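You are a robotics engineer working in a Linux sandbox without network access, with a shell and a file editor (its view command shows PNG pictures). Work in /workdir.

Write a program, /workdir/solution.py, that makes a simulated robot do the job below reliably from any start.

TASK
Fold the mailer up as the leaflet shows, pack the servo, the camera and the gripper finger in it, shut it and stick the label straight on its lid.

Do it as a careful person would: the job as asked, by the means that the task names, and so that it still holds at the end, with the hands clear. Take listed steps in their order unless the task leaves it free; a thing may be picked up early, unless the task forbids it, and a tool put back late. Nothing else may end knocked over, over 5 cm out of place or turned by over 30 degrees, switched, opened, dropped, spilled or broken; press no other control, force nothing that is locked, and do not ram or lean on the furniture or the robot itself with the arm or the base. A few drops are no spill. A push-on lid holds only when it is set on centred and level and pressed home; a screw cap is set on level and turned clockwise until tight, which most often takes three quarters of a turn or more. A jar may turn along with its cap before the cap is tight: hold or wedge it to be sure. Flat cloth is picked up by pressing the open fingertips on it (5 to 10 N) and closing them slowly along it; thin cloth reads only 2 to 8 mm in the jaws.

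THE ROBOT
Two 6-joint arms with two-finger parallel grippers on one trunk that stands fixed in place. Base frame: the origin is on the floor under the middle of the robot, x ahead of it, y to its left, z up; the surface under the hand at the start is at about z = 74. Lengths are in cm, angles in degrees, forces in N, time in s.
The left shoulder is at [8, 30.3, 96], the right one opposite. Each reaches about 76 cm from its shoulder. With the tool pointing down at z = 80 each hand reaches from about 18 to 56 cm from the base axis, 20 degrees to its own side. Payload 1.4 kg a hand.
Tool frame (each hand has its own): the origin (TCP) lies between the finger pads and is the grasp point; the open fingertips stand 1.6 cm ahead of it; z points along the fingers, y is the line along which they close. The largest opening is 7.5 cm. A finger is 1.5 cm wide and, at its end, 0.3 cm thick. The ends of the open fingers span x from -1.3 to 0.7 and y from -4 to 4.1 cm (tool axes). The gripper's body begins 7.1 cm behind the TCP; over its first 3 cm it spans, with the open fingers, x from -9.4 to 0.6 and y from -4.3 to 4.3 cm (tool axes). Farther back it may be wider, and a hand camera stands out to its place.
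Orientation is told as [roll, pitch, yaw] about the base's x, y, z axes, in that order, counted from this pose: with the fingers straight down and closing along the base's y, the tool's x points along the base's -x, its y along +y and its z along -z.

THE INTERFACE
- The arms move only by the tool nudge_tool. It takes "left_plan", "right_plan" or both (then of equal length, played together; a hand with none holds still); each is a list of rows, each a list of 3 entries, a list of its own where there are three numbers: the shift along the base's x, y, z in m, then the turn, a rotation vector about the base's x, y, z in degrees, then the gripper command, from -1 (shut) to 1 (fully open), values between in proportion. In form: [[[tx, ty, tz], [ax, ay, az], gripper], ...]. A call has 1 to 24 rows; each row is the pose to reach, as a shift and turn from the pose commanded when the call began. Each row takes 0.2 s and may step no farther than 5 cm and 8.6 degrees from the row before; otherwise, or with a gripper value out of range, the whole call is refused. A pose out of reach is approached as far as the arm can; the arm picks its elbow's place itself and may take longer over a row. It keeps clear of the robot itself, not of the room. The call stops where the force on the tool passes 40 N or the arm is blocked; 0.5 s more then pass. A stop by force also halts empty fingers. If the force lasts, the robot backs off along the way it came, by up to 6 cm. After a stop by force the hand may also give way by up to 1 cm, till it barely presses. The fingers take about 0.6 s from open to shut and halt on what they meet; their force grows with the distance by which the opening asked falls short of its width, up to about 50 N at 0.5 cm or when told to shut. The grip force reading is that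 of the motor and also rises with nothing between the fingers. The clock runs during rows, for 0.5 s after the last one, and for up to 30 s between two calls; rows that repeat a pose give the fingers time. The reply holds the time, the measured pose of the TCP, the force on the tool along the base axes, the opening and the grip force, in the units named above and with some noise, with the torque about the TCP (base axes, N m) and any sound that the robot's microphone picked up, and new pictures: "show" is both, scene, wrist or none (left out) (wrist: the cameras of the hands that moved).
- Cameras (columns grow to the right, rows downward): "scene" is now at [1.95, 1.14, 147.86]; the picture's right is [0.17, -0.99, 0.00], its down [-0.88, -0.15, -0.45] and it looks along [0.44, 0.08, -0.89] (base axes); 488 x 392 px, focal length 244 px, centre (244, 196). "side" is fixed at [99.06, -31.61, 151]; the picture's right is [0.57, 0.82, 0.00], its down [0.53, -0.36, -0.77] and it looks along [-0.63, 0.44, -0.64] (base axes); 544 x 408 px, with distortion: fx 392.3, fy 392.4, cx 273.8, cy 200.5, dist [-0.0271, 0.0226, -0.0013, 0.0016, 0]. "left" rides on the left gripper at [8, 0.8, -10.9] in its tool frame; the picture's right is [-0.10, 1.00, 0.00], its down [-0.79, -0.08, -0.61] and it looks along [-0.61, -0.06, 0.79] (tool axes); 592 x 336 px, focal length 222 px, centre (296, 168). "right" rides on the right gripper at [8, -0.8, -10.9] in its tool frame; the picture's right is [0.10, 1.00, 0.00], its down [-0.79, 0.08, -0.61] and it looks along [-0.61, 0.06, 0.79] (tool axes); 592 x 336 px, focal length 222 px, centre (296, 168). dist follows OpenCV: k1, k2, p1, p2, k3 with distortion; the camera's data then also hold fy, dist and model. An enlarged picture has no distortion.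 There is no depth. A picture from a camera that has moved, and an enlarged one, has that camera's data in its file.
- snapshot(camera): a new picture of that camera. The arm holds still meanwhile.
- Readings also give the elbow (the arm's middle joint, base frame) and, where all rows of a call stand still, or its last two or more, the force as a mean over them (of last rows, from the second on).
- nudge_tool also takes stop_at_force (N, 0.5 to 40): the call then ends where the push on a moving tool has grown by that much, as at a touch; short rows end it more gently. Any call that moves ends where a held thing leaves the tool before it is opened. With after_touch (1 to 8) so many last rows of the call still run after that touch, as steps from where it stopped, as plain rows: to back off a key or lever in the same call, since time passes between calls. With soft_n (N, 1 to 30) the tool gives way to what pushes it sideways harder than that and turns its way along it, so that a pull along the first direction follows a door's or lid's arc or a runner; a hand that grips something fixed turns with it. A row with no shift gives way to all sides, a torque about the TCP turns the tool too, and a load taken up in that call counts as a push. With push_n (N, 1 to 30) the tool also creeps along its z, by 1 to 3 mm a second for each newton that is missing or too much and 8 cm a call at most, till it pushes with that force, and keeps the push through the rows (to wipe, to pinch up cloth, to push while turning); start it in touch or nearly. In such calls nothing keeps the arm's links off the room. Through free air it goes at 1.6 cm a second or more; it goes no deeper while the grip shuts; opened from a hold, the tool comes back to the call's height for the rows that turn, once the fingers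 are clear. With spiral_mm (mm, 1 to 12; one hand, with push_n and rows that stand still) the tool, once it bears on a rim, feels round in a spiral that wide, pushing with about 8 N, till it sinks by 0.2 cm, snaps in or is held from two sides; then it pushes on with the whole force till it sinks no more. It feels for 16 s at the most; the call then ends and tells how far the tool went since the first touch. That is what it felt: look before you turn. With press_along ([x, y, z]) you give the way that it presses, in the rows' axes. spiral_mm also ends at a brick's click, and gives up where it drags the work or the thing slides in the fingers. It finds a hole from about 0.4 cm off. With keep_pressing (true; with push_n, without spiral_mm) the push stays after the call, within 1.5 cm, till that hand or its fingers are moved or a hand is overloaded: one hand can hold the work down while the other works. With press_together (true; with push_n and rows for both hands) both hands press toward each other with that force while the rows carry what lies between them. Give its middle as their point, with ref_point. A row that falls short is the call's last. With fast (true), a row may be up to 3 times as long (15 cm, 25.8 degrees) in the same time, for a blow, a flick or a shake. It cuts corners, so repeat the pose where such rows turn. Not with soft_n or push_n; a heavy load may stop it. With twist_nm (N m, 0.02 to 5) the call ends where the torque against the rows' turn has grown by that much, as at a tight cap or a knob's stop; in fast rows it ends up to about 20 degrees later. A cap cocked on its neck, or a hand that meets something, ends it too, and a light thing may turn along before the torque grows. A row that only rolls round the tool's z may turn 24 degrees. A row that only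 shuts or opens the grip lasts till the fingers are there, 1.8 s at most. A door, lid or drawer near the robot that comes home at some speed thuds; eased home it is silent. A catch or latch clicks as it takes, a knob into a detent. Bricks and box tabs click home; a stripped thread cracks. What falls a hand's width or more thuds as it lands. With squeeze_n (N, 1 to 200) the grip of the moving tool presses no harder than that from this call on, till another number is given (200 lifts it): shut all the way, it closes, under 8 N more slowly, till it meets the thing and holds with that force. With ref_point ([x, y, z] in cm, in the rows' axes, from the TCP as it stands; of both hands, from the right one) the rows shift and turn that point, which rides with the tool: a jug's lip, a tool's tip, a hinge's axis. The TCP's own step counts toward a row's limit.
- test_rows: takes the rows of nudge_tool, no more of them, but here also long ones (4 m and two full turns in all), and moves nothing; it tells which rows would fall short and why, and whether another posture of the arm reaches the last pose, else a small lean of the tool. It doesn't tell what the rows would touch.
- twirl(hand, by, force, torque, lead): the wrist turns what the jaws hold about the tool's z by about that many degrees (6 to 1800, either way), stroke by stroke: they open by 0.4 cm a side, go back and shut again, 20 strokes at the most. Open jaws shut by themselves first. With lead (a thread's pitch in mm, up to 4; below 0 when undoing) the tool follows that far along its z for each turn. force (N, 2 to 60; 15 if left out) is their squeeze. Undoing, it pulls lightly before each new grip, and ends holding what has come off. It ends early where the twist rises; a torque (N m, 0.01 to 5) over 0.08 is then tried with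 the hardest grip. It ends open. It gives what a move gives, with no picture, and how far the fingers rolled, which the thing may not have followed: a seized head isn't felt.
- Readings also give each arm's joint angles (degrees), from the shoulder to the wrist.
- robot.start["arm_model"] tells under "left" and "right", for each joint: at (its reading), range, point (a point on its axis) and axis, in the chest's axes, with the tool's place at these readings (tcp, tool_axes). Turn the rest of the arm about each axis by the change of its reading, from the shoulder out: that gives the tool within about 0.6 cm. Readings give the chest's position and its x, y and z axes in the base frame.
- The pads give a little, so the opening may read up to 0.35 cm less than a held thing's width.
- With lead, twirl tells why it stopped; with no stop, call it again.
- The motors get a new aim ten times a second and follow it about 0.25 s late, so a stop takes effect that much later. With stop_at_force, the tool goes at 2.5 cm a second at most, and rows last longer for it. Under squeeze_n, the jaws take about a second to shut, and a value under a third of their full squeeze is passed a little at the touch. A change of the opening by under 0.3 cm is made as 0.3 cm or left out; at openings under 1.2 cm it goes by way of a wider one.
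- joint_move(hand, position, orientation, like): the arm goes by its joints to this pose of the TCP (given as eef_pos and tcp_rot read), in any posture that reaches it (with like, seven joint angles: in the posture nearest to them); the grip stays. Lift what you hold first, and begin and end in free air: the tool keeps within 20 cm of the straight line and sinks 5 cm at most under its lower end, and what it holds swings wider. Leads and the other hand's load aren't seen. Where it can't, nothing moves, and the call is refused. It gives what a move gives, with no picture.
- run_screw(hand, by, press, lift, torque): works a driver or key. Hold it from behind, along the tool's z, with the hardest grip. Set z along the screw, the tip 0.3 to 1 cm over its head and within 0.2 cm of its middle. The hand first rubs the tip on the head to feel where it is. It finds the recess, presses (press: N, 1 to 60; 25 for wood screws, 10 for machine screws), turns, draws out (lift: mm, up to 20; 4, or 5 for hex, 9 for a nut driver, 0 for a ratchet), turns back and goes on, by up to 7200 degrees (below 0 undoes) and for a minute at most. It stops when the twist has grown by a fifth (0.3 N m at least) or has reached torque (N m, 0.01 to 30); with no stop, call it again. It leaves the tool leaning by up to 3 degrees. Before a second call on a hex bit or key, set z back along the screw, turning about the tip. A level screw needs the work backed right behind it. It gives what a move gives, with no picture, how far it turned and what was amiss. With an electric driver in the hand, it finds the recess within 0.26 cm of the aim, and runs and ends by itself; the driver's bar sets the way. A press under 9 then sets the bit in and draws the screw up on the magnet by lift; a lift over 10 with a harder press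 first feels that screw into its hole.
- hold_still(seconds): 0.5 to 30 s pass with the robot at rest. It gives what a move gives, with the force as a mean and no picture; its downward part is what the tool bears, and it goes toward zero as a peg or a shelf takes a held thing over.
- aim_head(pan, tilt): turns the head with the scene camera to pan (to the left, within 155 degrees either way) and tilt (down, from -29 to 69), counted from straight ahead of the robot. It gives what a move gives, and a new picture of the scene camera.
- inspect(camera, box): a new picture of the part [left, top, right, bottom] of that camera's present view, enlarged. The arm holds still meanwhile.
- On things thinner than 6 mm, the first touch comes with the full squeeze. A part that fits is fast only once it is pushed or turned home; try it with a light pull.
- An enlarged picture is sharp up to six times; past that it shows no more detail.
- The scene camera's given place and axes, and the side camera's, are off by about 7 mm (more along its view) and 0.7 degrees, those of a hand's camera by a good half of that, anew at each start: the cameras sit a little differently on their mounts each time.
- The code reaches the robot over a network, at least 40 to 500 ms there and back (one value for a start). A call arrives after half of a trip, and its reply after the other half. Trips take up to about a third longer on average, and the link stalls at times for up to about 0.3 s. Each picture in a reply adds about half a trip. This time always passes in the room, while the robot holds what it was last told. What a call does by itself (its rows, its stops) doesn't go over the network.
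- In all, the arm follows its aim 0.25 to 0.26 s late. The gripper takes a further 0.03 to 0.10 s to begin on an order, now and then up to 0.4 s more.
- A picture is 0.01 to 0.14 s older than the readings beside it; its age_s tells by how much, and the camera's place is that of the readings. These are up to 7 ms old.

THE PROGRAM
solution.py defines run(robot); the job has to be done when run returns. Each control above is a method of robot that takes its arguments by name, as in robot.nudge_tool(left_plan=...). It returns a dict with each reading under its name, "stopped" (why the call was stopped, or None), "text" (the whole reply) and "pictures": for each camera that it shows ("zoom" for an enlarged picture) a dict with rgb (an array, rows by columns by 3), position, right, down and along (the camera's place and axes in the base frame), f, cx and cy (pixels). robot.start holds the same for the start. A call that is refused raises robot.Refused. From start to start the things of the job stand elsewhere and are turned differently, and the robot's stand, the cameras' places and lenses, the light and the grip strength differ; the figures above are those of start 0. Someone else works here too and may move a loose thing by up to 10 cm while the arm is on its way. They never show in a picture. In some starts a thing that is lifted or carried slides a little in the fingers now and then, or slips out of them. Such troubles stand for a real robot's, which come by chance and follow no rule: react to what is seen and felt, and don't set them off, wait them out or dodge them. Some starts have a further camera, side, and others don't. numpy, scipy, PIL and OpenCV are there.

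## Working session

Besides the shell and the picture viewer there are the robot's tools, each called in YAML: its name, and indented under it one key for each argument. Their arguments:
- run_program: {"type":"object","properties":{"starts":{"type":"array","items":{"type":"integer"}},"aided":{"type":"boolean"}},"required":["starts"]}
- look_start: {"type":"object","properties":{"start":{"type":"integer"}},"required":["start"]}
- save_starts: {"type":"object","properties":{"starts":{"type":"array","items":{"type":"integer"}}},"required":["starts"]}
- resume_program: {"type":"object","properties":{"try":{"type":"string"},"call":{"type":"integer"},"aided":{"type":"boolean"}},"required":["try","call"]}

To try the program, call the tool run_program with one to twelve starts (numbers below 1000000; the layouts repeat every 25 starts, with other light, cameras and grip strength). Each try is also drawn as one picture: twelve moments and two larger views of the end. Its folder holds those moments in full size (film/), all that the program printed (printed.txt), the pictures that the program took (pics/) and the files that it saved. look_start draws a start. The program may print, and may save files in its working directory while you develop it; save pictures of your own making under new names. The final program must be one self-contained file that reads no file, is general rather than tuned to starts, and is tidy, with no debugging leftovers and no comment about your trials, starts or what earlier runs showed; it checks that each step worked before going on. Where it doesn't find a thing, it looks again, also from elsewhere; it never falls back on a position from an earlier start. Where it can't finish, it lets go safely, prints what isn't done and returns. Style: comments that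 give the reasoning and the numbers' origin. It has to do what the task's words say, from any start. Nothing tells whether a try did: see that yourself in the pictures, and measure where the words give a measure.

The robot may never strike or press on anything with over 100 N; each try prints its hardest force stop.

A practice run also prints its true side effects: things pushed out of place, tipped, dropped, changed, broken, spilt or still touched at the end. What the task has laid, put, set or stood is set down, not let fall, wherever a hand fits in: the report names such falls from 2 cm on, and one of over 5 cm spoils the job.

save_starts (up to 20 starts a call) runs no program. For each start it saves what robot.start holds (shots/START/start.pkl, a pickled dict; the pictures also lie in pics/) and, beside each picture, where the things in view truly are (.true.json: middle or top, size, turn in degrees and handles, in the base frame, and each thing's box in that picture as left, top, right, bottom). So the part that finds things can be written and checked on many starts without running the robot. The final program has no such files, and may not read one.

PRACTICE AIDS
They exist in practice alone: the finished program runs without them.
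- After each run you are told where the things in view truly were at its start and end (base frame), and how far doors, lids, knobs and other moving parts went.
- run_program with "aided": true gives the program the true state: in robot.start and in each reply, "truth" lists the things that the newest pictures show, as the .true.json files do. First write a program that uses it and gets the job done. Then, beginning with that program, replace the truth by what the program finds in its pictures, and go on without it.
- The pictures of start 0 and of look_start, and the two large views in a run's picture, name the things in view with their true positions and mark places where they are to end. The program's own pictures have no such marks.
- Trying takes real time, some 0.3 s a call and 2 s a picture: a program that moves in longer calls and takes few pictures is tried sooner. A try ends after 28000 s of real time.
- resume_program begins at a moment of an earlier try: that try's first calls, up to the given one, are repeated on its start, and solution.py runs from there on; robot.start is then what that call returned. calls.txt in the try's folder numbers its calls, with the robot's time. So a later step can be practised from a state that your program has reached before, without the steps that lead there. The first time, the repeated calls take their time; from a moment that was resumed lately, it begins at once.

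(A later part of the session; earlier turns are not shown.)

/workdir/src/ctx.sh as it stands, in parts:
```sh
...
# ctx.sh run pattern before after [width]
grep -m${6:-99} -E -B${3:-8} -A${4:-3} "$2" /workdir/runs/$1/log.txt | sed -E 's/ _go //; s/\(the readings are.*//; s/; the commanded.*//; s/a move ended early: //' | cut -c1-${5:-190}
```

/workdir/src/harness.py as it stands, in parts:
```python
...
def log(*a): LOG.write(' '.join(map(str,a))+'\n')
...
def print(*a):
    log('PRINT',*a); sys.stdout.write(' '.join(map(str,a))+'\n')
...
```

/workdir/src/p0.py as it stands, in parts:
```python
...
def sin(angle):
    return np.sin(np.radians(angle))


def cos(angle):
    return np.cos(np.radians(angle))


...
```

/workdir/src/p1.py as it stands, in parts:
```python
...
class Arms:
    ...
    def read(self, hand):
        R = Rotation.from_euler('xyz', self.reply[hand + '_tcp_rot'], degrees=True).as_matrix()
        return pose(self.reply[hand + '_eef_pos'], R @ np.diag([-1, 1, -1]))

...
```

```bash
cd /workdir; cat src/p2.py
```

```text
# ---------------------------------------------------------------- the mailer's shape

CARD = 0.28    # its thickness


def box(u0, u1, v0, v1):
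    return [(u0, v0), (u1, v0), (u1, v1), (u0, v1)]


def cut_panels():
    """name: (parent, a point on the crease, the crease's axis, outline), measured on the blank."""
    def mirrored(half):
        return half + [(-u, v) for u, v in half[::-1]]

    panels = {
        'floor': (None, None, None, box(-9.83, 9.83, -6.15, 6.15)),
        'front': ('floor', (0, -6.15), (-1, 0),
                  mirrored([(9.49, -6.15), (9.49, -12.97), (1.1, -12.97), (0.78, -12.2), (0.1, -11.87)])),
        'back': ('floor', (0, 6.15), (1, 0), box(-9.49, 9.49, 6.15, 12.95)),
        'lid': ('back', (0, 12.95), (1, 0), box(-8.72, 8.72, 12.95, 24.89)),
        'flap': ('lid', (0, 24.89), (1, 0),
                 mirrored([(8.22, 24.89), (8.22, 28.8), (7.92, 29.93), (7.1, 30.75), (6, 31.05)]))}
    ear = [(9.49, 6.45), (14.9, 6.45), (15.28, 6.85), (15.28, 11.17), (12.75, 12.52), (9.49, 12.78)]
    wing = [(8.72, 13.2), (10, 13.45), (11.3, 14.15), (12.4, 15.05), (13.6, 16.6), (14.6, 18.2),
            (14.6, 22.15), (8.72, 24.2)]
    inner = [(17.31, 5.9), (24, 5.55), (24, 4.4), (24.25, 4.2), (24.25, 2.2), (24, 2)]
    for hand, s in SIDE.items():
        for name, parent, crease, outline in (
                ('front ear', 'front', 9.49, [(u, -v) for u, v in ear]),
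                ('back ear', 'back', 9.49, ear),
                ('wing', 'lid', 8.72, wing),
                ('wall', 'floor', 9.83, box(9.83, 16.64, -6.28, 6.28)),
                ('rim', f'{hand} wall', 16.64, box(16.64, 17.31, -5.9, 5.9)),
                ('inner', f'{hand} rim', 17.31, inner + [(u, -v) for u, v in inner[::-1]])):
            panels[f'{hand} {name}'] = parent, (s * crease, 0), (0, -s), [(s * u, v) for u, v in outline]
    return panels


PANELS = cut_panels()
OUTLINES = [np.array(panel[3], float) for panel in PANELS.values()]


def folded(M, folds):
    """The frames of all panels, for a floor at M and creases bent by `folds`."""
    frames = {}
    for name, (parent, point, axis, _) in PANELS.items():
        frames[name] = M if parent is None else frames[parent]
        if folds.get(name):
            frames[name] = frames[name] @ about(vec(*point, CARD / 2), vec(*axis, 0), folds[name])
    return np.array(list(frames.values()))


def along_edges(outlines, spacing=0.6):
    """Points along the outlines' longer edges: the outline's number, the point, the edge's way."""
    found = []
    for i, outline in enumerate(outlines):
        for a, b in zip(outline, np.roll(outline, -1, 0)):
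            length = norm(b - a)
            if length > 0.9:
                found += [(i, *(a + s * unit(b - a)), 0, *unit(b - a), 0)
                          for s in np.linspace(0.3, length - 0.3, int(length / spacing))]
    found = np.array(found)
    return found[:, 0].astype(int), found[:, 1:4], found[:, 4:]


EDGE_PANEL, EDGE_POINT, EDGE_WAY = along_edges(OUTLINES)


def carried(frames, panel, points):
    return np.einsum('nij,nj->ni', frames[panel, :3, :3], points) + frames[panel, :3, 3]


def raised(outline, z):
    return np.c_[outline, np.full(len(outline), z)]


def paint(image, corners, value=1):
    """Fills a polygon whose corners are given in pixels from the picture's corner."""
    cv2.fillPoly(image, [np.round(np.clip(corners - 0.5, -4000, 4000) * 16).astype(np.int32)], value, shift=4)


# ---------------------------------------------------------------- pictures

class View:
    """A picture, with colours evened out by the green table top, and its camera's pose."""

    def __init__(self, picture):
        self.given = pose(picture['position'], np.c_[picture['right'], picture['down'], picture['along']])
        self.T, self.f, self.centre = self.given, picture['f'], vec(picture['cx'], picture['cy'])
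        rgb = cv2.GaussianBlur(picture['rgb'].astype(np.float32), (0, 0), 0.7) + 4
        red, blue = rgb[..., 0] / rgb[..., 1], rgb[..., 2] / rgb[..., 1]
        top = (red < 0.92) & (red > 0.72) & (blue < 0.97) & (blue > 0.76) & (rgb[..., 1] > 50)
        # In neutral light the top has 0.83 of its green in red and 0.86 in blue; card 1.2 and 0.75.
        known = top.mean() > 0.02
        self.red = red * (0.83 / np.median(red[top]) if known else 1)
        self.blue = blue * (0.86 / np.median(blue[top]) if known else 1)
        self.light = rgb[..., 1] / (np.median(rgb[..., 1][top]) if known else 130)

    def project(self, points, T=None):
        seen = apply(inv(self.T if T is None else T), points)
        return seen[..., :2] / np.maximum(seen[..., 2:], 1) * self.f + self.centre

    def on_level(self, pixels, z):
        """Where the rays through these pixels meet the level z."""
        rays = np.insert((pixels - self.centre) / self.f, 2, 1, axis=-1) @ self.T[:3, :3].T
        return self.T[:3, 3] + rays * (z - self.T[2, 3]) / np.minimum(rays[..., 2:], -0.05)

    def sample(self, image, pixels, order=1):
        return map_coordinates(image, [pixels[..., 1] - 0.5, pixels[..., 0] - 0.5], order=order, cval=np.nan)

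    def colours(self, pixels=None):
        """Masks by colour; bounds lie midway between the colours, grey being (1, 1)."""
        red, blue, light = (c if pixels is None else self.sample(c, pixels)
                            for c in (self.red, self.blue, self.light))
        grey = (red > 0.92) & (red < 1.12) & (blue > 0.9)
        return {'seen': ~np.isnan(red),
                'table': (red < 0.92) & (red > 0.7) & (blue < 0.96) & (light > 0.4),
                'card': (red > 1.1) & (red < 1.55) & (blue < 0.88) & (blue > 0.55) & (light > 0.15),
                'yellow': (red > 1) & (red < 1.45) & (blue < 0.55) & (light > 0.5),
                'orange': (red > 1.55) & (light > 0.25),
                'silver': grey & (light > 0.6),
                'white': grey & (light > 1.05),
                'dark': light < 0.55}

    def from_above(self, chart):
        return self.colours(self.project(chart.points()))

    def silhouette(self, frames):
        shape = np.zeros(self.red.shape, np.uint8)
        for T, outline in zip(frames, OUTLINES):
            for z in (0, CARD):
                paint(shape, self.project(apply(T, raised(outline, z))))
        return shape.astype(np.float32)

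    def fingertip(self, guess):
        """The apex of a dark finger that rises from below within 16 pixels of the guess."""
        u, v = np.round(guess).astype(int) - 16
        window = self.light[v:v + 40, u:u + 33]
        behind, finger = np.median(window[:5]), np.percentile(window[-10:], 15)
        if behind < 1.8 * finger:
            return None
        parts = cv2.connectedComponents((window < (behind + finger) / 2).astype(np.uint8))[1]
        rows, columns = np.nonzero(parts == np.bincount(parts[-1][parts[-1] > 0], minlength=2).argmax())
        top = rows.min()
        pointed = top >= 3 and (rows < top + 4).sum() <= 30
        return vec(u + columns[rows < top + 3].mean() + 0.5, v + top) if pointed else None

    def card_edges(self, frames, reach):
        """Where the mailer's outline passes from card to table, within `reach` pixels.

        Gives the panel and the point on it, the pixel found and the outline's normal there.
        """
        shape = self.silhouette(frames)
        low, high, ahead = (self.project(carried(frames, EDGE_PANEL, EDGE_POINT + d))
                            for d in (0, CARD * Z, 0.05 * EDGE_WAY))
        normal = (ahead - low)[:, ::-1] * [-1, 1]
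        normal /= np.linalg.norm(normal, axis=1)[:, None] + 1e-9
        mid = (low + high) / 2
        margin = 3 + np.abs(((high - low) * normal).sum(1))[:, None] / 2
        normal[self.sample(shape, mid + margin * normal) > 0.5] *= -1
        upper = ((high - low) * normal).sum(1) > 0
        pixel = np.where(upper[:, None], high, low)
        outer = (self.sample(shape, pixel - 3 * normal) > 0.5)
        for d in (2, 3.5, 5):
            outer &= self.sample(shape, pixel + d * normal) < 0.5
        which = np.flatnonzero(outer)
        steps = np.arange(-reach - 3, reach + 3.01, 0.5)
        line = pixel[which, None] + steps[:, None] * normal[which, None]
        colour = self.colours(line)
        # A crossing has card 3 px on its inner side and table 3 px on its outer side.
        crossing = colour['card'][:, :-12] & colour['table'][:, 12:]
        green = 1 / (1 + self.sample(self.red, line))
        found, offset = [], []
        for i in np.flatnonzero(crossing.any(1)):
            ks = np.flatnonzero(crossing[i])
            run = min(np.split(ks, np.flatnonzero(np.diff(ks) > 1) + 1), key=lambda r: abs(steps[r + 6].mean()))
            k = run[len(run) // 2]
            ramp = green[i, k:k + 13]
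            found.append(which[i])
            offset.append(steps[k] + 0.5 * (np.clip((ramp[-1] - ramp) / (ramp[-1] - ramp[0]), 0, 1).sum() - 0.5))
        point = EDGE_POINT[found] + CARD * Z * upper[found, None]
        return EDGE_PANEL[found], point, pixel[found] + np.array(offset)[:, None] * normal[found], normal[found]

    def edge_errors(self, edges, frames, T=None):
        panel, point, pixel, normal = edges
        return ((self.project(carried(frames, panel, point), T) - pixel) * normal).sum(1)


class Chart:
    """A level grid in the base frame; its columns run along x and its rows along y."""

    def __init__(self, low, high, cell, z=TABLE):
        self.low, self.cell, self.z = np.array(low, float), cell, z
        self.shape = tuple(np.round((np.array(high) - self.low) / cell).astype(int)[::-1])

    def points(self):
        rows, columns = np.indices(self.shape)
        return np.dstack([*np.moveaxis(self.point(np.dstack([columns, rows]) + 0.5), 2, 0),
                          np.full(self.shape, self.z)])

    def point(self, pixel):
        return self.low + np.array(pixel) * self.cell

    def pixel(self, point):
        return (np.array(point)[..., :2] - self.low) / self.cell

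    def at(self, image, point):
        pixel = np.clip(self.pixel(point).astype(int), 0, np.array(self.shape[::-1]) - 1)
        return image[pixel[..., 1], pixel[..., 0]]


def stamp(outlines, yaw, cell, half, smear=(0, 0)):
    """Outlines turned by yaw, drawn about the middle of a square of 2 * half + 1 cells."""
    image = np.zeros((2 * half + 1,) * 2, np.uint8)
    for share in np.linspace(0, 1, 1 + int(norm(smear) / cell)):
        for outline in outlines:
            paint(image, (np.array(outline) @ turn(Z, yaw)[:2, :2].T + share * np.array(smear)) / cell + half + 0.5)
    return image.astype(np.float32)


def grown(image, cells):
    return cv2.dilate(image, cv2.getStructuringElement(cv2.MORPH_ELLIPSE, (2 * cells + 1,) * 2))


def overlap(mask, template):
    """At each cell, the share of the template that falls on the mask when centred there."""
    return cv2.filter2D(mask.astype(np.float32), -1, template / template.sum(), borderType=cv2.BORDER_CONSTANT)


def best_match(chart, yaws, score_at):
    """The best score over all cells and yaws, and the frame that has it."""
    best = -np.inf, None
    for yaw in yaws:
        _, score, _, cell = cv2.minMaxLoc(score_at(yaw))
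        if score > best[0]:
            best = score, flat(*chart.point(np.array(cell) + 0.5), yaw)
    return best


def spot_mailer(view, M, folds, turns, reach):
    """The mailer to about a centimetre, within `reach` of M: card in its outline, table around it."""
    outlines = [(apply(inv(M), view.on_level(view.project(apply(T, raised(outline, CARD))), TABLE)))[:, :2]
                for T, outline in zip(folded(M, folds), OUTLINES)]
    chart = Chart(M[:2, 3] - reach - 35, M[:2, 3] + reach + 35, 0.7)
    colour = view.from_above(chart)
    too_far = np.abs(chart.points() - M[:3, 3])[..., :2].max(2) > reach

    def score_at(yaw):
        inside = stamp(outlines, yaw, chart.cell, 60)
        return (overlap(colour['card'], inside) - 2 * overlap(colour['table'], inside)
                + overlap(colour['table'], grown(inside, 3) - inside) - too_far)

    return best_match(chart, place(M)[2] + np.array(turns), score_at)


def likeliest_folds(view, M, folds, loose):
    """Scans the loose creases (name: lowest, highest) for the angles whose outline fits best.

    Where card hides behind card several angles fit alike: then the expected one stays.
    """
    colour = view.colours()
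    area = (norm(view.T[:3, 3] - M[:3, 3]) / view.f) ** 2    # of a pixel, in square cm
    weights = area * (colour['card'].astype(np.float32) - colour['table'])
    expected = [folds.get(name, 0) for name in loose]

    def score(angles):
        covered = np.vdot(view.silhouette(folded(M, {**folds, **dict(zip(loose, angles))})), weights)
        return covered - 0.04 * np.abs(np.subtract(angles, expected)).sum()

    choices = [[angle, *range(low, high + 1, 6)] for angle, (low, high) in zip(expected, loose.values())]
    return {**folds, **dict(zip(loose, max(itertools.product(*choices), key=score)))}


def fit_mailer(view, M, folds, loose=(), reaches=(12, 6, 3, 2.5)):
    """Fits the floor's place, and the creases named in `loose`, to the outline.

    Gives the frame, all creases and the number of outline points that agree to a pixel.
    """
    spread = vec(1.5, 1.5, 5, *[3] * len(loose))

    def state(x):
        bends = {name: folds.get(name, 0) + more for name, more in zip(loose, x[3:])}
        return flat(*(place(M) + x[:3])), {**folds, **bends}

    def errors(x):
        return np.r_[view.edge_errors(edges, folded(*state(x))), x / spread]

    x = np.zeros(len(spread))
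    for reach in reaches:
        edges = view.card_edges(folded(*state(x)), reach)
        x = least_squares(errors, x, loss='cauchy', f_scale=max(0.6, reach / 4), x_scale=spread, max_nfev=12).x
    return *state(x), int((np.abs(errors(x)[:-len(x)]) < 1).sum())


def nudged(x):
    return pose(x[:3], from_rotvec(x[3:]))


def fit_robot(models, scene, shots, touches, M):
    """Fits the arms, the cameras' mounts and the blank to pictures of the flat blank.

    shots holds (hand, joint angles, tool pose as read, opening, view). The open fingertips
    in these pictures tie each hand's camera to its tool. touches holds (hand, joint angles,
    tool pose as read) with the fingertips on the blank. Gives the arms, the mounts, the
    blank and, for each picture, the number of outline points that agree.
    """
    # How far each may be off: six joints, the arm's foot and the camera, for each hand; then
    # the scene camera and the blank. These are the stated errors of readings and mounts.
    spread = vec(*([1.2, 1.2, 1.2, 2.5, 2.5, 4] + [0.7] * 3 + [0.4] * 9) * 2, *[0.7] * 6, 3, 3, 5, 0.05)
    views = [scene] + [shot[-1] for shot in shots]
    unbend = [inv(models[hand].forward(q)) for hand, q, *_ in shots]
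    fingertips = [(hand, q, inv(models[hand].forward(q)) @ read @ pose(TIP)) for hand, q, read in touches]
    tips = []
    for hand, _, read, gap, view in shots:
        for s in (-1, 1):
            apex = apply(read, [0.51, s * (gap / 2 + 0.2), 1.49])    # the corner that the camera sees
            pixel = view.fingertip(view.project(apex, view.given))
            if pixel is not None:
                tips.append((hand, view, apex, pixel))

    def state(x):
        chain, mount = {}, {'scene': nudged(x[36:42])}
        for hand, y in zip(HANDS, x[:36].reshape(2, 18)):
            foot = pose(models[hand].point[0])
            chain[hand], mount[hand] = models[hand].bent(y[:6], foot @ nudged(y[6:12]) @ inv(foot)), nudged(y[12:])
        tools = [chain[hand].forward(q) @ back for (hand, q, *_), back in zip(shots, unbend)]
        cameras = [scene.given @ mount['scene']]
        cameras += [fix @ view.given @ mount[hand] for fix, (hand, *_, view) in zip(tools, shots)]
        return chain, mount, flat(*(place(M) + x[42:45]), TABLE + x[45]), cameras, tools

    def errors(x):
        chain, mount, blank, cameras, tools = state(x)
        frames = folded(blank, {})
        outline = [v.edge_errors(e, frames, T) for v, e, T in zip(views, edges, cameras)]
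        fingers = [1.5 * (view.project(apex, view.given @ mount[hand]) - pixel) for hand, view, apex, pixel in tips]
        # The tool is read to within some millimetres.
        shifts = [apply(fix, shot[2][:3, 3]) - shot[2][:3, 3] for fix, shot in zip(tools, shots)]
        levels = vec(*((chain[hand].forward(q) @ tip)[2, 3] for hand, q, tip in fingertips)) - TABLE - CARD
        # A picture's points err together, so that the known spreads weigh as much as 9 of them.
        return outline + fingers + shifts + [20 * levels, 3 * x / spread]

    x = np.zeros(len(spread))
    for reach in (36, 24, 12, 6, 3):
        blank, cameras = state(x)[2:4]
        for view, T in zip(views, cameras):
            view.T = T
        edges = [view.card_edges(folded(blank, {}), reach) for view in views]
        x = least_squares(lambda y: np.concatenate(errors(y)), x, x_scale=spread, loss='soft_l1',
                          f_scale=max(0.7, reach / 6), max_nfev=8).x
    return *state(x)[:3], [int((np.abs(e) < 2).sum()) for e in errors(x)[:len(views)]]


# ---------------------------------------------------------------- the spares and the label

def disc(x, y, radius):
    return [(x + radius * cos(a), y + radius * sin(a)) for a in range(0, 360, 30)]


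# Each spare lies 1.8 high, with x along its length. All is measured in pictures from above:
# its outline, its colours, the marks on its top, where to grip it (and turned about), its width there.
SPARE_HEIGHT = 1.8
SPARES = {
    'servo': dict(outline=[box(-1.95, 1.95, -2.1, 1.2), box(-2.7, 2.7, 0.2, 0.5), box(0.7, 1.3, 1.2, 2)],
                  colours=('dark', 'yellow'), mark=('yellow', [box(-1.5, 1.5, -2, 0.3)]),
                  grips=((-0.9, -0.45), (-0.8, -0.45)), width=3.3),
    'camera': dict(outline=[box(-3.25, 3.25, -1.55, 1.55)],
                   colours=('silver',), mark=('dark', [disc(-2.05, 0, 0.7), disc(2.05, 0, 0.7)]),
                   grips=((-1.3, 0), (1.3, 0)), width=3.1),
    'gripper finger': dict(outline=[[(-4, -1.2), (4, -1.4), (4, -0.7), (-1.7, 1.45), (-4, 1.45)]],
                           colours=('orange',), mark=('orange', [box(-3.9, -1.7, -1.1, 1.35)]),
                           grips=((-2.85, 0.1), (-2.35, 0.1)), width=2.65)}
SURE, LIKELY = 2.9, 2.2                # scores of spot_spare; a spare in plain sight gets 3.4
LABEL_LEVEL = TABLE + 7.5
LABEL = box(-3, 3, -4, 4)             # its free end, at -y, overhangs the feeder
FEEDER = box(-6, 6, -1.7, 10.2)       # in the label's frame


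def spot_spare(view, name, low, high):
    """A spare's frame and its score, from 0 to about 4: a coarse search, then a fine one."""
    spare = SPARES[name]
    yaws = range(0, 360, 12)
    for cell in (0.3, 0.1):
        chart = Chart(low, high, cell, TABLE + SPARE_HEIGHT)
        colour = view.from_above(chart)
        ground = colour['table'] | colour['card']
        own = np.any([colour[c] for c in spare['colours']], 0)
        # Seen from above at the level of its top, its sides stretch toward the camera.
        camera = view.T[:3, 3] - vec(*(np.add(low, high) / 2), TABLE)
        smear = camera[:2] / camera[2] * SPARE_HEIGHT

        def score_at(yaw):
            half = int(7.5 / cell)
            top, whole = (stamp(spare['outline'], yaw, cell, half, s) for s in ((0, 0), smear))
            return (overlap(own, top) + overlap(colour[spare['mark'][0]], stamp(spare['mark'][1], yaw, cell, half))
                    - overlap(ground, whole) + 2 * overlap(ground, grown(whole, round(0.6 / cell)) - whole))

        score, frame = best_match(chart, yaws, score_at)
        low, high, yaws = frame[:2, 3] - 8, frame[:2, 3] + 8, place(frame)[2] + np.r_[-14:15:2, 166:195:2]
    return score, frame


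def spot_label(view, low, high):
    """The label's frame on its feeder, to half a centimetre, and its score, from 0 to about 2."""
    chart = Chart(low, high, 0.4, LABEL_LEVEL)
    colour = view.from_above(chart)

    def score_at(yaw):
        label, feeder = (stamp([outline], yaw, chart.cell, 32) for outline in (LABEL, FEEDER))
        return overlap(colour['white'], label) + overlap(colour['dark'] | ~colour['white'] & ~colour['table']
                                                         & ~colour['card'] & colour['seen'], feeder * (1 - label))

    score, frame = best_match(chart, range(0, 360, 6), score_at)
    return score, pose([0, 0, LABEL_LEVEL - TABLE]) @ frame


def fit_label(view, frame, rise):
    """Fits a label's frame to its bright edge; its height may be off by about `rise`.

    Also gives the share of its edge that agrees to 1.5 pixels.
    """
    _, point, way = along_edges([np.array(LABEL, float)], 0.3)
    spread = vec(1, 1, 8, rise)

    def state(x):
        return pose(frame[:3, 3] + x[[0, 1, 3]], turn(Z, x[2]) @ frame[:3, :3])

    def errors(x):
        return np.r_[((view.project(apply(state(x), point)) - edge) * normal).sum(1)[clear], x / spread]

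    x = np.zeros(4)
    bright = np.nan_to_num(view.light * np.minimum(view.blue, 1))
    for reach in (0.9, 0.5, 0.3):
        pixel, ahead, outside = (view.project(apply(state(x), point + d))
                                 for d in (0, 0.05 * way, reach * np.cross(way, Z)))
        normal = (ahead - pixel)[:, ::-1] * [-1, 1]
        normal /= np.linalg.norm(normal, axis=1)[:, None]
        steps = np.linspace(-1, 1, 41)
        line = pixel[:, None] + steps[:, None] * (outside - pixel)[:, None]
        profile = np.nan_to_num(view.sample(bright, line))
        fall = np.clip(profile[:, :-1] - profile[:, 1:], 0, None) ** 3
        clear = profile[:, :20].max(1) > 1.25 * profile[:, 20:].min(1)
        edge = ((line[:, 1:] + line[:, :-1]) / 2 * fall[..., None]).sum(1) / (fall.sum(1)[:, None] + 1e-12)
        x = least_squares(errors, x, loss='cauchy', f_scale=4 * reach, x_scale=spread).x
    return state(x), (np.abs(errors(x)[:-4]) < 1.5).sum() / len(point)


def spot_held_label(view, frame):
    """fit_label for a label that may lie 2 cm and 24 degrees from `frame`."""
    inside = raised(list(itertools.product(np.linspace(-2.7, 2.7, 7), np.linspace(-1, 3.7, 6))), 0)

    def whiteness(F):
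        return view.colours(view.project(apply(F, inside)))['silver'].mean()

    guesses = [pose(frame[:3, 3] + u * frame[:3, 0] + v * frame[:3, 1], turn(Z, yaw) @ frame[:3, :3])
               for u, v, yaw in itertools.product(np.linspace(-2, 2, 9), (0, -0.7, 0.7, -1.4), range(-24, 25, 8))]
    guesses.sort(key=lambda F: 0.002 * apart(F, frame)[1] + 0.02 * apart(F, frame)[0] - whiteness(F))
    return max((fit_label(view, F, 0.003) for F in guesses[:3]), key=lambda fit: fit[1])
```

```bash
cd /workdir; cat > /tmp/rel.py <<'E'
import re,sys,glob,numpy as np
for d in sorted(glob.glob('/workdir/runs/1[0][0-9]_*')+glob.glob('/workdir/runs/09[0-9]_*')+glob.glob('/workdir/runs/08[0-9]_*')):
    try: L=open(d+'/log.txt').read().split('\n')
    except: continue
    st={}; out=[]; 
    for l in L:
        for k,a in re.findall(r'(MAI|SER|CAM|GRI)\(([^)]*)\)',l): st[k]=[float(x) for x in a.split(',')[:4]]
        if l.startswith('=== 15,0') or l.startswith('=== 17,1'):
            if len(st)<4: continue
            m=st['MAI']; c,s=np.cos(np.radians(m[3])),np.sin(np.radians(m[3]))
            o=''
            for k in ('SER','CAM','GRI'):
                dx,dy=st[k][0]-m[0],st[k][1]-m[1]; o+=f' {k}({dx*c+dy*s:5.1f},{-dx*s+dy*c:5.1f},{(st[k][3]-m[3]+180)%360-180:4.0f})'
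            out.append(l[4:8]+o+f' M{m[3]:.0f}')
    if out:
        print(d[-13:], 'NOTSHUT' if any('not shut' in l for l in L) else '')
        for o in out[:2]: print('    ',o)
E
python3 /tmp/rel.py
```

```text
ns/080_start0 NOTSHUT
     15,0 SER( -5.2, -0.7,  88) CAM(  0.3, -1.6, -90) GRI(  4.3, -2.0, -96) M-90
     17,1 SER( -5.2,  0.1,  86) CAM(  0.6, -1.3, -92) GRI(  4.8, -1.6, -98) M-84
ns/080_start4 NOTSHUT
     15,0 SER( -4.3, -2.2, -88) CAM(  0.5, -2.2,  91) GRI(  4.4, -1.7, -93) M-94
/081_start101 
     15,0 SER( -4.4, -2.1, -92) CAM(  0.7, -0.5,  88) GRI(  5.4,  0.5,  88) M-89
     17,1 SER( -4.5, -1.7, -92) CAM(  0.7, -0.4,  88) GRI(  5.7,  0.3,  87) M-80
/081_start103 
     15,0 SER( -4.4, -1.1, -92) CAM(  0.6, -0.4,  88) GRI(  4.9,  0.2,  90) M-91
     17,1 SER( -4.3, -0.8, -93) CAM(  0.6, -0.5,  88) GRI(  5.0,  0.3,  90) M-84
/081_start106 
     15,0 SER( -5.0, -0.5,  91) CAM(  0.5, -0.1,  89) GRI(  5.3,  1.0,  89) M-90
     17,1 SER( -5.1, -0.4,  90) CAM(  0.6,  0.0,  89) GRI(  5.2,  0.9,  90) M-83
/081_start112 
     15,0 SER( -4.5, -1.7, -90) CAM(  0.6, -0.5,  90) GRI(  4.8, -1.2, -92) M-91
     17,1 SER( -4.6, -1.5, -90) CAM(  0.4, -0.4,  89) GRI(  4.7, -1.2, -92) M-84
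/081_start120 
     15,0 SER( -4.2, -2.2, -90) CAM(  0.2, -0.2, -91) GRI(  4.5, -1.8, -92) M-87
     17,1 SER( -4.3, -1.9, -90) CAM(  0.2, -0.2, -90) GRI(  4.6, -1.8, -92) M-80
/081_start121 
     15,0 SER( -4.5, -0.0, -89) CAM(  0.6, -0.5,  89) GRI(  5.3,  0.1,  89) M-80
     15,0 SER( -4.5,  0.3, -89) CAM(  0.6, -0.1,  89) GRI(  5.3,  0.2,  88) M-81
/082_start129 
     15,0 SER( -4.3, -1.0, -91) CAM(  0.3, -0.1,  89) GRI(  4.6, -0.9, -90) M-90
     17,1 SER( -4.3, -1.4, -90) CAM(  0.4, -0.5,  91) GRI(  4.7, -0.8, -89) M-83
/082_start132 
     15,0 SER( -4.3, -2.0, -90) CAM(  0.4, -1.0,  90) GRI(  4.8, -1.0, -91) M-92
     17,1 SER( -4.7, -2.0, -89) CAM(  0.1, -1.0,  91) GRI(  4.9, -1.0, -91) M-86
/082_start135 
     15,0 SER( -5.0, -0.7,  91) CAM(  0.6, -0.4, -92) GRI(  5.0, -0.5,  88) M-87
/082_start139 
     15,0 SER( -4.3, -1.6, -90) CAM(  0.8, -0.2,  89) GRI(  5.3,  0.2,  89) M-94
/082_start146 
     15,0 SER( -4.4, -1.5, -89) CAM(  0.6, -0.2,  90) GRI(  5.1,  0.4,  91) M-91
     17,1 SER( -4.3, -1.4, -90) CAM(  0.8, -0.6,  88) GRI(  5.3,  0.4,  90) M-85
/088_start152 
     15,0 SER( -4.7,  0.1,  90) CAM(  0.3, -0.9,  89) GRI(  5.2,  0.0,  88) M-89
     17,1 SER( -4.8, -0.2,  90) CAM(  0.6, -1.2,  89) GRI(  5.2, -0.3,  88) M-81
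/088_start155 
     15,0 SER( -4.7, -1.2,  87) CAM(  0.6, -0.4,  90) GRI(  5.3,  0.2,  89) M-88
     17,1 SER( -4.6, -1.0,  86) CAM(  0.7, -0.4,  88) GRI(  5.5,  0.1,  89) M-80
/088_start160 
     15,0 SER( -4.7, -0.7,  92) CAM(  0.5, -0.4, -90) GRI(  5.1,  0.1,  92) M-89
     17,1 SER( -5.0, -0.8,  90) CAM(  0.5, -0.7, -93) GRI(  4.9,  0.1,  91) M-80
/088_start163 
     15,0 SER( -4.9, -0.4,  90) CAM(  0.7, -0.1,  87) GRI(  5.2,  0.6,  90) M-89
     17,1 SER( -4.9, -0.4,  89) CAM(  0.8, -0.1,  86) GRI(  5.6,  0.5,  89) M-81
/088_start164 
     15,0 SER( -4.2, -1.5, -87) CAM(  0.7, -0.1,  91) GRI(  5.0,  1.2,  90) M-90
     17,1 SER( -4.2, -1.8, -88) CAM(  0.5,  0.0,  90) GRI(  5.0,  1.3,  90) M-81
/088_start171 
     15,0 SER( -4.5, -1.4, -89) CAM(  0.2, -0.3,  90) GRI(  4.8,  0.5,  88) M-90
     17,1 SER( -4.5, -1.4, -92) CAM(  0.3, -0.6,  89) GRI(  5.1,  0.3,  87) M-82
/109_start175 NOTSHUT
     15,0 SER( -4.9, -1.2,  89) CAM(  0.6, -0.5, -90) GRI(  4.9, -1.9, -91) M-90
     17,1 SER( -5.3, -1.0,  90) CAM(  0.2, -0.2, -89) GRI(  4.7, -1.8, -91) M-83
/109_start177 
     15,0 SER( -4.6, -1.4,  86) CAM(  0.6, -0.5,  90) GRI(  5.2, -0.1,  92) M-90
     17,1 SER( -4.6, -1.5,  86) CAM(  0.5, -0.7,  90) GRI(  5.2, -0.3,  92) M-85
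/109_start180 
     15,0 SER( -4.8, -0.9,  89) CAM(  0.3, -1.0,  88) GRI(  5.2,  0.7,  90) M-88
     17,1 SER( -4.9, -1.0,  89) CAM(  0.6, -0.9,  87) GRI(  5.4,  0.8,  89) M-82
/109_start183 
     15,0 SER( -4.4, -1.3, -92) CAM(  0.6,  0.1,  91) GRI(  5.0,  0.2,  89) M-92
/109_start186 
     15,0 SER( -4.3, -1.3, -90) CAM(  0.5, -0.5,  89) GRI(  5.1, -0.0,  88) M-91
     17,1 SER( -4.1, -1.2, -90) CAM(  0.7, -0.4,  89) GRI(  5.4,  0.2,  89) M-84
/109_start190 
     15,0 SER( -4.9, -0.5,  89) CAM(  0.7, -0.4, -91) GRI(  5.4,  0.2,  90) M-90
     17,1 SER( -4.8, -0.6,  87) CAM(  0.8, -0.7, -93) GRI(  5.5,  0.2,  87) M-78
/109_start191 
     15,0 SER( -4.8, -1.3,  90) CAM(  0.5, -0.3, -90) GRI(  5.5, -0.0,  90) M-90
     17,1 SER( -5.0, -1.4,  89) CAM(  0.5, -0.5, -90) GRI(  5.5, -0.5,  87) M-80
/109_start192 
     15,0 SER( -4.8, -1.2, -93) CAM(  0.4, -0.3, -92) GRI(  5.1,  0.8,  88) M-91
     17,1 SER( -4.4, -1.4, -91) CAM(  0.8, -0.5, -91) GRI(  5.4,  0.7,  87) M-85
/109_start193 
     15,0 SER( -5.2, -1.3,  86) CAM(  0.5, -0.4, -92) GRI(  5.1, -0.2,  88) M-90
     17,1 SER( -5.2, -1.0,  87) CAM(  0.7, -0.3, -92) GRI(  5.3,  0.2,  90) M-82
/109_start194 NOTSHUT
     15,0 SER( -4.3, -1.8, -90) CAM(  0.5, -0.7, -90) GRI(  5.0, -1.6, -90) M-89
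     17,1 SER( -4.4, -1.9, -89) CAM(  0.5, -0.8, -89) GRI(  4.9, -1.7, -88) M-81
/109_start197 
     15,0 SER( -4.4, -1.0, -90) CAM(  0.3, -0.1,  87) GRI(  4.9,  0.4,  90) M-89
     17,1 SER( -4.4, -0.9, -90) CAM(  0.7, -0.3,  88) GRI(  5.1,  0.3,  90) M-80
/109_start198 
     15,0 SER( -4.6, -0.9, -91) CAM(  0.6, -0.6,  89) GRI(  5.1, -0.5,  90) M-88
     17,1 SER( -4.5, -1.2, -90) CAM(  0.6, -0.9,  88) GRI(  5.2, -0.6,  90) M-82
```

```bash
cd /workdir; for d in runs/109_*; do echo -n "${d: -3}: "; awk '/=== 11,0/,/=== 16,0/' $d/log.txt | grep LOOK | sed -E 's/.*err \[([^]]*)\] n ([0-9]+).*/(\1|\2)/' | tr -s ' ' | tr '\n' ' '; echo; done; awk '/=== 13,0/,/=== 14,0/' runs/109_start194/log.txt | cut -c1-200
```

```text
175: (-0. -0. 0.3|220) (-0. -0. 0.3|217) (-0. -0. 0.2|152) (-0.1 -0. -0.3|219) (-0.1 -0. -0.3|220) (-0.1 -0. -0.2|155) (-0.1 -0. -0.2|219) (-0.1 -0. -0.2|216) (-0.1 -0. -0.1|152) (-0.1 0. -0.1|218) (-0. 0. -0.1|220) 
177: (-0.6 0.1 -0.4|145) (-0.6 0.1 -0.3|152) (-0.7 0.1 0.3|116) (-0.6 0.1 -0.1|153) (-0.6 0.2 -0.1|145) (-0.6 0.2 0.5|128) (-0.6 0.1 0. |147) (-0.6 0.1 -0. |148) (-0.6 0.1 0.7|123) (-0.6 0.1 0.2|143) (-0.6 0.1 0.3|146) 
180: (-0.5 -0.3 -0.7|142) (-0.5 -0.2 -0.4|139) (-0.5 -0.2 -0.2|116) (-0.5 -0.2 -0.3|136) (-0.5 -0.2 -0.1|136) (-0.5 -0.2 0.1|125) (-0.5 -0.3 -0.6|137) (-0.5 -0.2 -0.2|132) (-0.5 -0.2 0.3|116) (-0.5 -0.2 -0.8|134) (-0.4 -0.3 -1.1|142) 
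183: (-0.2 -0. 0.2|172) (-0.2 -0. 0.1|166) (-0.1 -0. 0. |135) (-0.2 -0. 0. |169) (-0.2 -0. -0. |168) (-0.2 -0. -0. |144) (-0.2 -0. 0. |171) (-0.2 -0. -0.2|171) (-0.2 -0. -0.2|129) (-0.2 -0.1 -0.6|169) (-0.2 -0.1 -0.6|171) 
186: (-0. 0.2 0.4|138) (-0. 0.2 0.7|139) (-0. 0.2 0.8|130) (0. 0.1 0.8|140) (0. 0.1 0.9|133) (0. 0.1 1. |120) (0. 0.1 0.8|135) (0. 0.1 0.7|140) (0. 0.1 0.7|137) (0. 0.1 0.8|137) (0. 0.1 1.5|112) (-0. 0.2 0.5|133) (-0. 0.2 0.5|141) 
190: (-0.1 0. 0.2|198) (-0.1 0. 0.2|201) (-0.1 0. 0.1|196) (-0.1 0. 0.2|150) (-0.1 0. -0.2|200) (-0.1 0. -0.3|198) (-0.1 0. -0.2|142) (-0.1 0. -0.2|201) (-0.1 0. -0.3|195) (-0.1 0. -0.1|128) (-0.2 0. -0.2|196) (-0.2 0. -0.2|197) 
191: (-0.6 -0.1 0.5|218) (-0.6 -0.1 0.5|210) (-0.5 -0.1 0.4|155) (-0.6 -0. 0.3|220) (-0.6 -0. 0.3|208) (-0.6 -0. 0.3|151) (-0.6 -0. 0.3|220) (-0.6 -0. 0.3|214) (-0.6 -0. 0.4|124) (-0.5 -0.1 0.6|221) (-0.5 -0.1 0.6|219) 
192: (-0.1 0.1 0.2|127) (-0.1 0.1 0.2|132) (-0.1 0.1 0.4|107) (-0.1 0. -0.3|129) (-0.1 0. -0.2|132) (-0.1 0. -0.1|117) (-0.1 0. -0.1|129) (-0.1 0. -0.1|132) (-0.1 0.1 0.2|115) (-0.1 0. 0.1|129) (-0.1 0.1 0.1|130) 
193: (-0.3 0.1 0.2|211) (-0.2 0.1 0.1|194) (-0.2 0.1 0.1|149) (-0.3 0.1 -0.4|209) (-0.3 0.1 -0.4|201) (-0.3 0.1 -0.4|140) (-0.3 0.1 -0.4|208) (-0.3 0.1 -0.4|204) (-0.3 0.1 -0.4|125) (-0.2 0.1 -0.5|198) (-0.2 0.1 -0.4|208) 
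194: (-0.5 0.2 0.1|163) (-0.5 0.2 0.1|164) (-0.5 0.2 0.4|124) (-0.5 0.2 0.2|165) (-0.5 0.2 0.2|166) (-0.5 0.2 0.4|138) (-0.5 0.2 0.2|168) (-0.5 0.2 0.2|163) (-0.5 0.2 0.5|131) (-0.4 0.2 -0.1|163) (-0.4 0.2 -0.1|167) 
197: ( 0. -0. -0.5|156) ( 0. -0. -0.4|152) (-0. -0. 0.1|123) ( 0.1 -0. 0.4|168) ( 0.1 -0. 0.2|159) ( 0.1 -0. 0.7|131) ( 0.1 -0. 0.3|167) ( 0.1 -0. 0.3|161) ( 0.1 -0. 0.7|127) ( 0.1 -0. -0.2|167) ( 0.1 -0. -0.1|164) 
198: ( 0.3 -0.2 0. |143) ( 0.2 -0.2 -0. |148) ( 0.2 -0.2 0.2|139) ( 0.2 -0.2 0.7|120) ( 0.3 -0.2 0.2|147) ( 0.3 -0.2 0.3|143) ( 0.2 -0.2 0.9|123) ( 0.2 -0.2 0.4|148) ( 0.2 -0.2 0.4|144) ( 0.2 -0.2 1. |125) ( 0.2 -0.3 -0.3|154) ( 0.2 -0.2 -0.3|154) 
=== 13,0 packing the gripper finger call 315 t 580 22:06:54
316   l[-35.4,-20.2,26.0] e[0,-0.1,0] F[1,0,-2] g00 r[40.5,-19.3,25.7] e[0,0,-0.3] F[0,-1,-1] g00  
317 LOOK [ 44.8   2.3 -90.8] err [-0.5  0.2  0.2] n 168  
318 SPOT gripper finger 3.67 [  52.2   25.9 -178. ] err [-0.8  0.1  1. ]
319   l[-23.7,9.1,7.3] e[0,-0.3,-0.2] F[-1,2,0] g5.82  
320 SPOT gripper finger 3.07 [ 52.7  26.1 180. ] err [-0.3  0.3 -1. ]
321   l[-23.9,9.7,3.1] e[0.1,-0.2,-0.2] F[0,1,2] g5.82  
322 SPOT gripper finger 3.41 [ 53.1  26.4 180. ] err [ 0.1  0.6 -1. ]
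323   l[-24.3,10.3,0.6] e[0,-0.1,0.2] F[0,-2,1] g5.82  
324   l[-24.3,10.5,0.7] e[-0.1,0.2,0.3] F[1,-2,1] g2.55  
325   l[-24.2,10.1,3.8] e[0,-0.2,-0.2] F[0,1,0] g2.55  GRI(52.5,26.1,4.0,-178) 
326   l[-16.9,0.1,4.0] e[0.1,-0.1,-0.3] F[-1,-1,1] g2.55  GRI(42.5,19.0,4.4,180) 
327 LOOK [ 44.8   2.3 -90.8] err [-0.5  0.2  0.2] n 163  
328   l[4.2,1.3,11.7] e[0,-0.1,0] F[-2,-1,-1] g2.55  GRI(42.9,-2.1,12.1,179,t1) 
329 LOOK [ 44.8   2.3 -90.5] err [-0.5  0.2  0.5] n 131  
330   l[5.1,1.6,3.4] e[-0.1,-0.4,-0.3] F[0,0,0] g2.55  GRI(43.4,-2.9,3.7,180,t1) 
331   l[5.2,1.9,2.2] e[0,-0.3,0] F[0,0,0] g2.55  SER(43.4,6.3,1.2,-180) GRI(43.6,-3.2,2.5,180,t1) 
332   l[4.9,1.9,0.9] e[-0.3,-0.3,0.1] F[-3,-2,5] g2.55  GRI(43.6,-2.9,1.3,179,t1) 
333   l[5.2,2.5,1.2] e[0,0.3,0.5] F[-1,-1,1] g3.64  MAI(45.2,1.4,0.1,-89) SER(43.3,5.7,1.2,-179) CAM(44.5,0.9,1.2,-179) GRI(43.7,-3.6,1.2,-179) 
334   l[5.0,2.1,3.5] e[-0.2,-0.1,-0.3] F[1,1,-1] g3.64  
335   l[-15.2,-1.9,12.7] e[-0.2,-0.1,0] F[2,2,0] g3.64  
=== 14,0 checking what is packed call 335 t 610 22:07:53
```

```bash
cd /workdir; awk '/=== 15,0/,0' runs/109_start183/log.txt | sed -E 's/ _go //; s/\(the readings are.*//; s/; the commanded.*//; s/a move ended early: //' | cut -c1-230 | head -60
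```

```text
=== 15,0 bending the wings call 348 t 656 22:09:17
349   l[-21.0,1.8,22.1] e[0,-0.2,0.1] F[1,-3,-1] g3.51 r[21.0,2.1,21.7] e[0,0.1,-0.3] F[0,-4,-2] g3.51  
350   l[-17.8,5.9,20.4] e[0,-0.2,0.1] F[0,1,0] g3.51 r[17.8,6.4,20.3] e[0,0.3,0] F[0,-3,-1] g3.51  
351 LOOK [ 44.2  -0.5 -91.6] err [-0.2 -0.1 -0.6] n 171  
352   l[-12.8,6.3,15.7] e[0.3,0.1,0.6] F[-1,0,1] g3.51 r[13.1,6.2,15.2] e[0,0,0.1] F[0,-2,0] g3.51  
353   l[-13.0,6.2,15.5] e[0.2,0.1,0.4] F[-1,-1,2] g0.21 r[13.1,6.3,15.1] e[0,0.1,0] F[2,-1,1] g0.21  
354   l[-8.5,1.8,15.4] e[-0.1,0,0.3] F[-2,-2,2] g0.21 r[8.7,1.9,14.8] e[0.3,0.1,-0.3] F[2,0,-1] g0.21  Rw=94 Lw=93 
355   l[-8.5,-2.4,10.8] e[-0.1,-0.1,0.1] F[0,0,4] g0.21 r[8.9,-2.3,10.7] e[0.5,0,0] F[1,0,2] g0.21  
=== 16,0 bending the flap call 355 t 674 22:09:59
356   l[-8.7,-2.4,10.8] e[-0.2,-0.1,0.1] F[0,0,5] g0.21 r[9.2,-2.3,10.8] e[0.5,0.1,0.1] F[1,1,0] g0.21  Rw=92 
357   r[8.9,-2.3,10.7] e[0.2,0,0.1] F[0,0,1] g1.50  Rw=88 
358   r[8.9,-5.5,11.8] e[0.1,0,0.1] F[0,0,-2] g1.50  lid=38 
359   r[16.0,-7.1,15.1] e[0,-0.1,0.1] F[-1,-1,-1] g3.00  
360   r[14.4,-3.3,19.1] e[0.1,0.1,-0.1] F[1,0,1] g3.00  
361   r[8.2,-3.6,19.1] e[-0.1,-0.2,-0.1] F[0,-1,1] g3.00  
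362   r[8.2,-3.2,19.2] e[-0.1,0.2,0.1] F[0,1,0] g0.24  MAI(44.9,-0.5,0.3,-91,t1) CAM(45.0,-1.0,1.3,-1,t1) GRI(45.0,-5.4,1.4,-1,t1) 
363   l[-8.8,-2.4,10.7] e[-0.2,0,0.1] F[0,-1,0] g0.21 r[8.2,-3.1,19.3] e[-0.1,0.3,0.1] F[0,0,2] g0.21  Lw=90 
364   l[-8.9,-2.5,10.4] e[-0.1,-0.2,-0.2] F[1,0,-1] g1.50  Lw=88 
365   l[-8.6,-5.5,11.8] e[0.1,0,0.1] F[1,1,-2] g1.50  
366   l[-16.1,-7.0,14.1] e[-0.1,0,0.1] F[0,-1,-1] g3.00  
369   l[0.7,7.2,2.6] e[0.1,0.2,0.2] F[0,1,-1] g00  SER(43.6,3.9,1.3,178,t1) stopped in row 15 (left hand): the arm was blocked
FAILED Stopped('stopped in row 15 (left hand): the arm was blocked
370   l[0.8,7.7,2.8] e[0.1,0.6,0.2] F[0,4,-1] g1.20  
371   r[6.6,-3.1,19.2] e[0,0,0] F[1,0,0] g1.41  MAI(41.6,-0.4,0.2,-84) SER(40.1,3.8,1.2,-177) CAM(42.0,-1.0,1.2,6) GRI(42.5,-5.4,1.2,6) lid=26 Rw=84 
372   l[-3.5,8.1,5.5] e[-0.2,0.2,0] F[1,3,-1] g1.20  MAI(41.1,-0.4,0.1,-83) SER(39.5,3.8,1.2,-176) CAM(41.4,-1.1,1.2,7) GRI(42.1,-5.4,1.2,7) Lw=84 
373   l[-3.4,7.9,11.7] e[-0.1,0,0.2] F[1,2,-1] g1.20  
374   r[11.6,-3.0,19.5] e[-0.1,0.1,-0.1] F[-2,-1,1] g1.41  MAI(41.0,-1.0,0.1,-86) SER(39.7,3.3,1.2,-179) CAM(41.4,-1.6,1.2,4) GRI(41.9,-6.0,1.2,4) lid=19 Rw=79 Lw=79 
375   r[11.6,-3.0,25.5] e[-0.1,0.1,-0.1] F[-1,1,-1] g1.41  
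378   l[-37.9,-20.5,25.2] e[-0.1,0.2,0.2] F[0,-1,-2] g00 r[38.1,-18.3,26.0] e[0,0,0] F[0,0,0] g00  MAI(38.2,0.6,0.1,-69) SER(35.7,4.4,1.2,-162) CAM(39.0,-0.1,1.2,20) GRI(40.6,-4.2,1.2,20) stopped in row 14 (left hand): the arm was
=== 16,0 bending the flap call 378 t 712 22:11:28
379   l[-9.9,-3.4,8.0] e[-1.4,-1.1,-2.6] F[-3,-2,3] g00 a[-5,5,0] r[9.3,-2.2,10.6] e[0.7,0.1,-0.1] F[2,0,3] g00  MAI(42.0,-1.1,0.1,-65) SER(38.8,2.7,1.2,-159) CAM(42.6,-1.8,1.2,23) GRI(44.4,-5.8,1.2,24) Rw=114 Lw=94 
380   r[9.3,-2.3,10.6] e[0.6,0.1,-0.1] F[1,0,1] g1.50  Rw=121 
381   r[9.0,-5.5,11.8] e[0.3,0,0.1] F[-1,1,-1] g1.50  MAI(42.5,-1.7,0.2,-63) SER(39.2,2.0,1.2,-157) CAM(43.2,-2.3,1.2,25) GRI(45.0,-6.4,1.2,26) Rw=83 Lw=83 
382   r[16.0,-7.0,15.0] e[0,0,0] F[0,-1,-1] g3.00  lid=24 
383   r[14.3,-3.4,19.1] e[0,0,-0.1] F[0,-1,1] g3.00  
384   r[8.3,-3.5,19.2] e[0,-0.1,0] F[0,-2,2] g3.00  Rw=81 
385   r[8.2,-3.5,19.0] e[-0.1,-0.1,-0.2] F[0,-1,0] g00  
FAILED Failed('the right hand has no card between its fingers')
386   l[-10,-1.8,7.6] e[-0.1,0.1,0] F[-2,-1,0] g1.20  MAI(42.6,-2.3,0.1,-62) SER(39.3,1.5,1.2,-157) CAM(43.2,-2.8,1.2,25) GRI(45.2,-6.9,1.2,27) lid=20 Lw=79 
387   r[6.6,-3.5,18.6] e[0,-0.1,-0.2] F[1,0,0] g1.20  
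388   l[-9.6,-6.7,9.1] e[0,0,0.2] F[1,1,-1] g1.20  
389   l[-9.4,-6.6,15.0] e[0.2,0.1,0.1] F[-1,0,-1] g1.20  
390   r[11.7,-3.4,19.3] e[0.1,0.1,-0.1] F[-1,-2,1] g1.20  
391   r[11.7,-3.3,25.4] e[0.1,0.1,0] F[-1,-1,0] g1.20  
392   l[-38.0,-20.5,25.8] e[0,-0.2,-0.2] F[2,0,-1] g00 r[38.1,-18.3,26.1] e[0,-0.1,0.1] F[0,1,1] g00  
=== 16,0 bending the flap call 392 t 739 22:12:20
393   l[-9.5,-3.7,7.3] e[-1.0,-1.4,-3.3] F[-2,0,1] g00 a[-6,5,-1] r[8.7,-2.5,10.6] e[0.1,-0.2,0] F[0,-1,1] g00  
394   r[8.8,-2.5,10.4] e[0.1,-0.2,-0.3] F[0,0,0] g1.50  Rw=68 Lw=72 
395   r[8.8,-5.5,11.6] e[0.1,-0.1,-0.1] F[-2,0,-1] g1.50  
396   r[15.9,-7.0,15.1] e[-0.1,0,0.1] F[0,0,-2] g3.00  Rw=63 
397   r[14.3,-3.4,19.1] e[0,0.1,-0.1] F[1,0,1] g3.00  
398   r[8.1,-3.4,19.0] e[-0.2,0,-0.2] F[1,-2,1] g3.00  
399   r[8.1,-3.4,19.0] e[-0.2,0,-0.2] F[0,-1,0] g00  
FAILED Failed('the right hand has no card between its fingers')

PRINT STOP Failed('the right hand has no card between its fingers')
STATE Rfe=90 Rt=89 Ri=90 Ro=90 F=90 Rbe=90 B=90 Lfe=90 Lo=90 Li=91 Lt=88 lid=18 Rw=63 Lbe=90 Lw=70 flap=1
```

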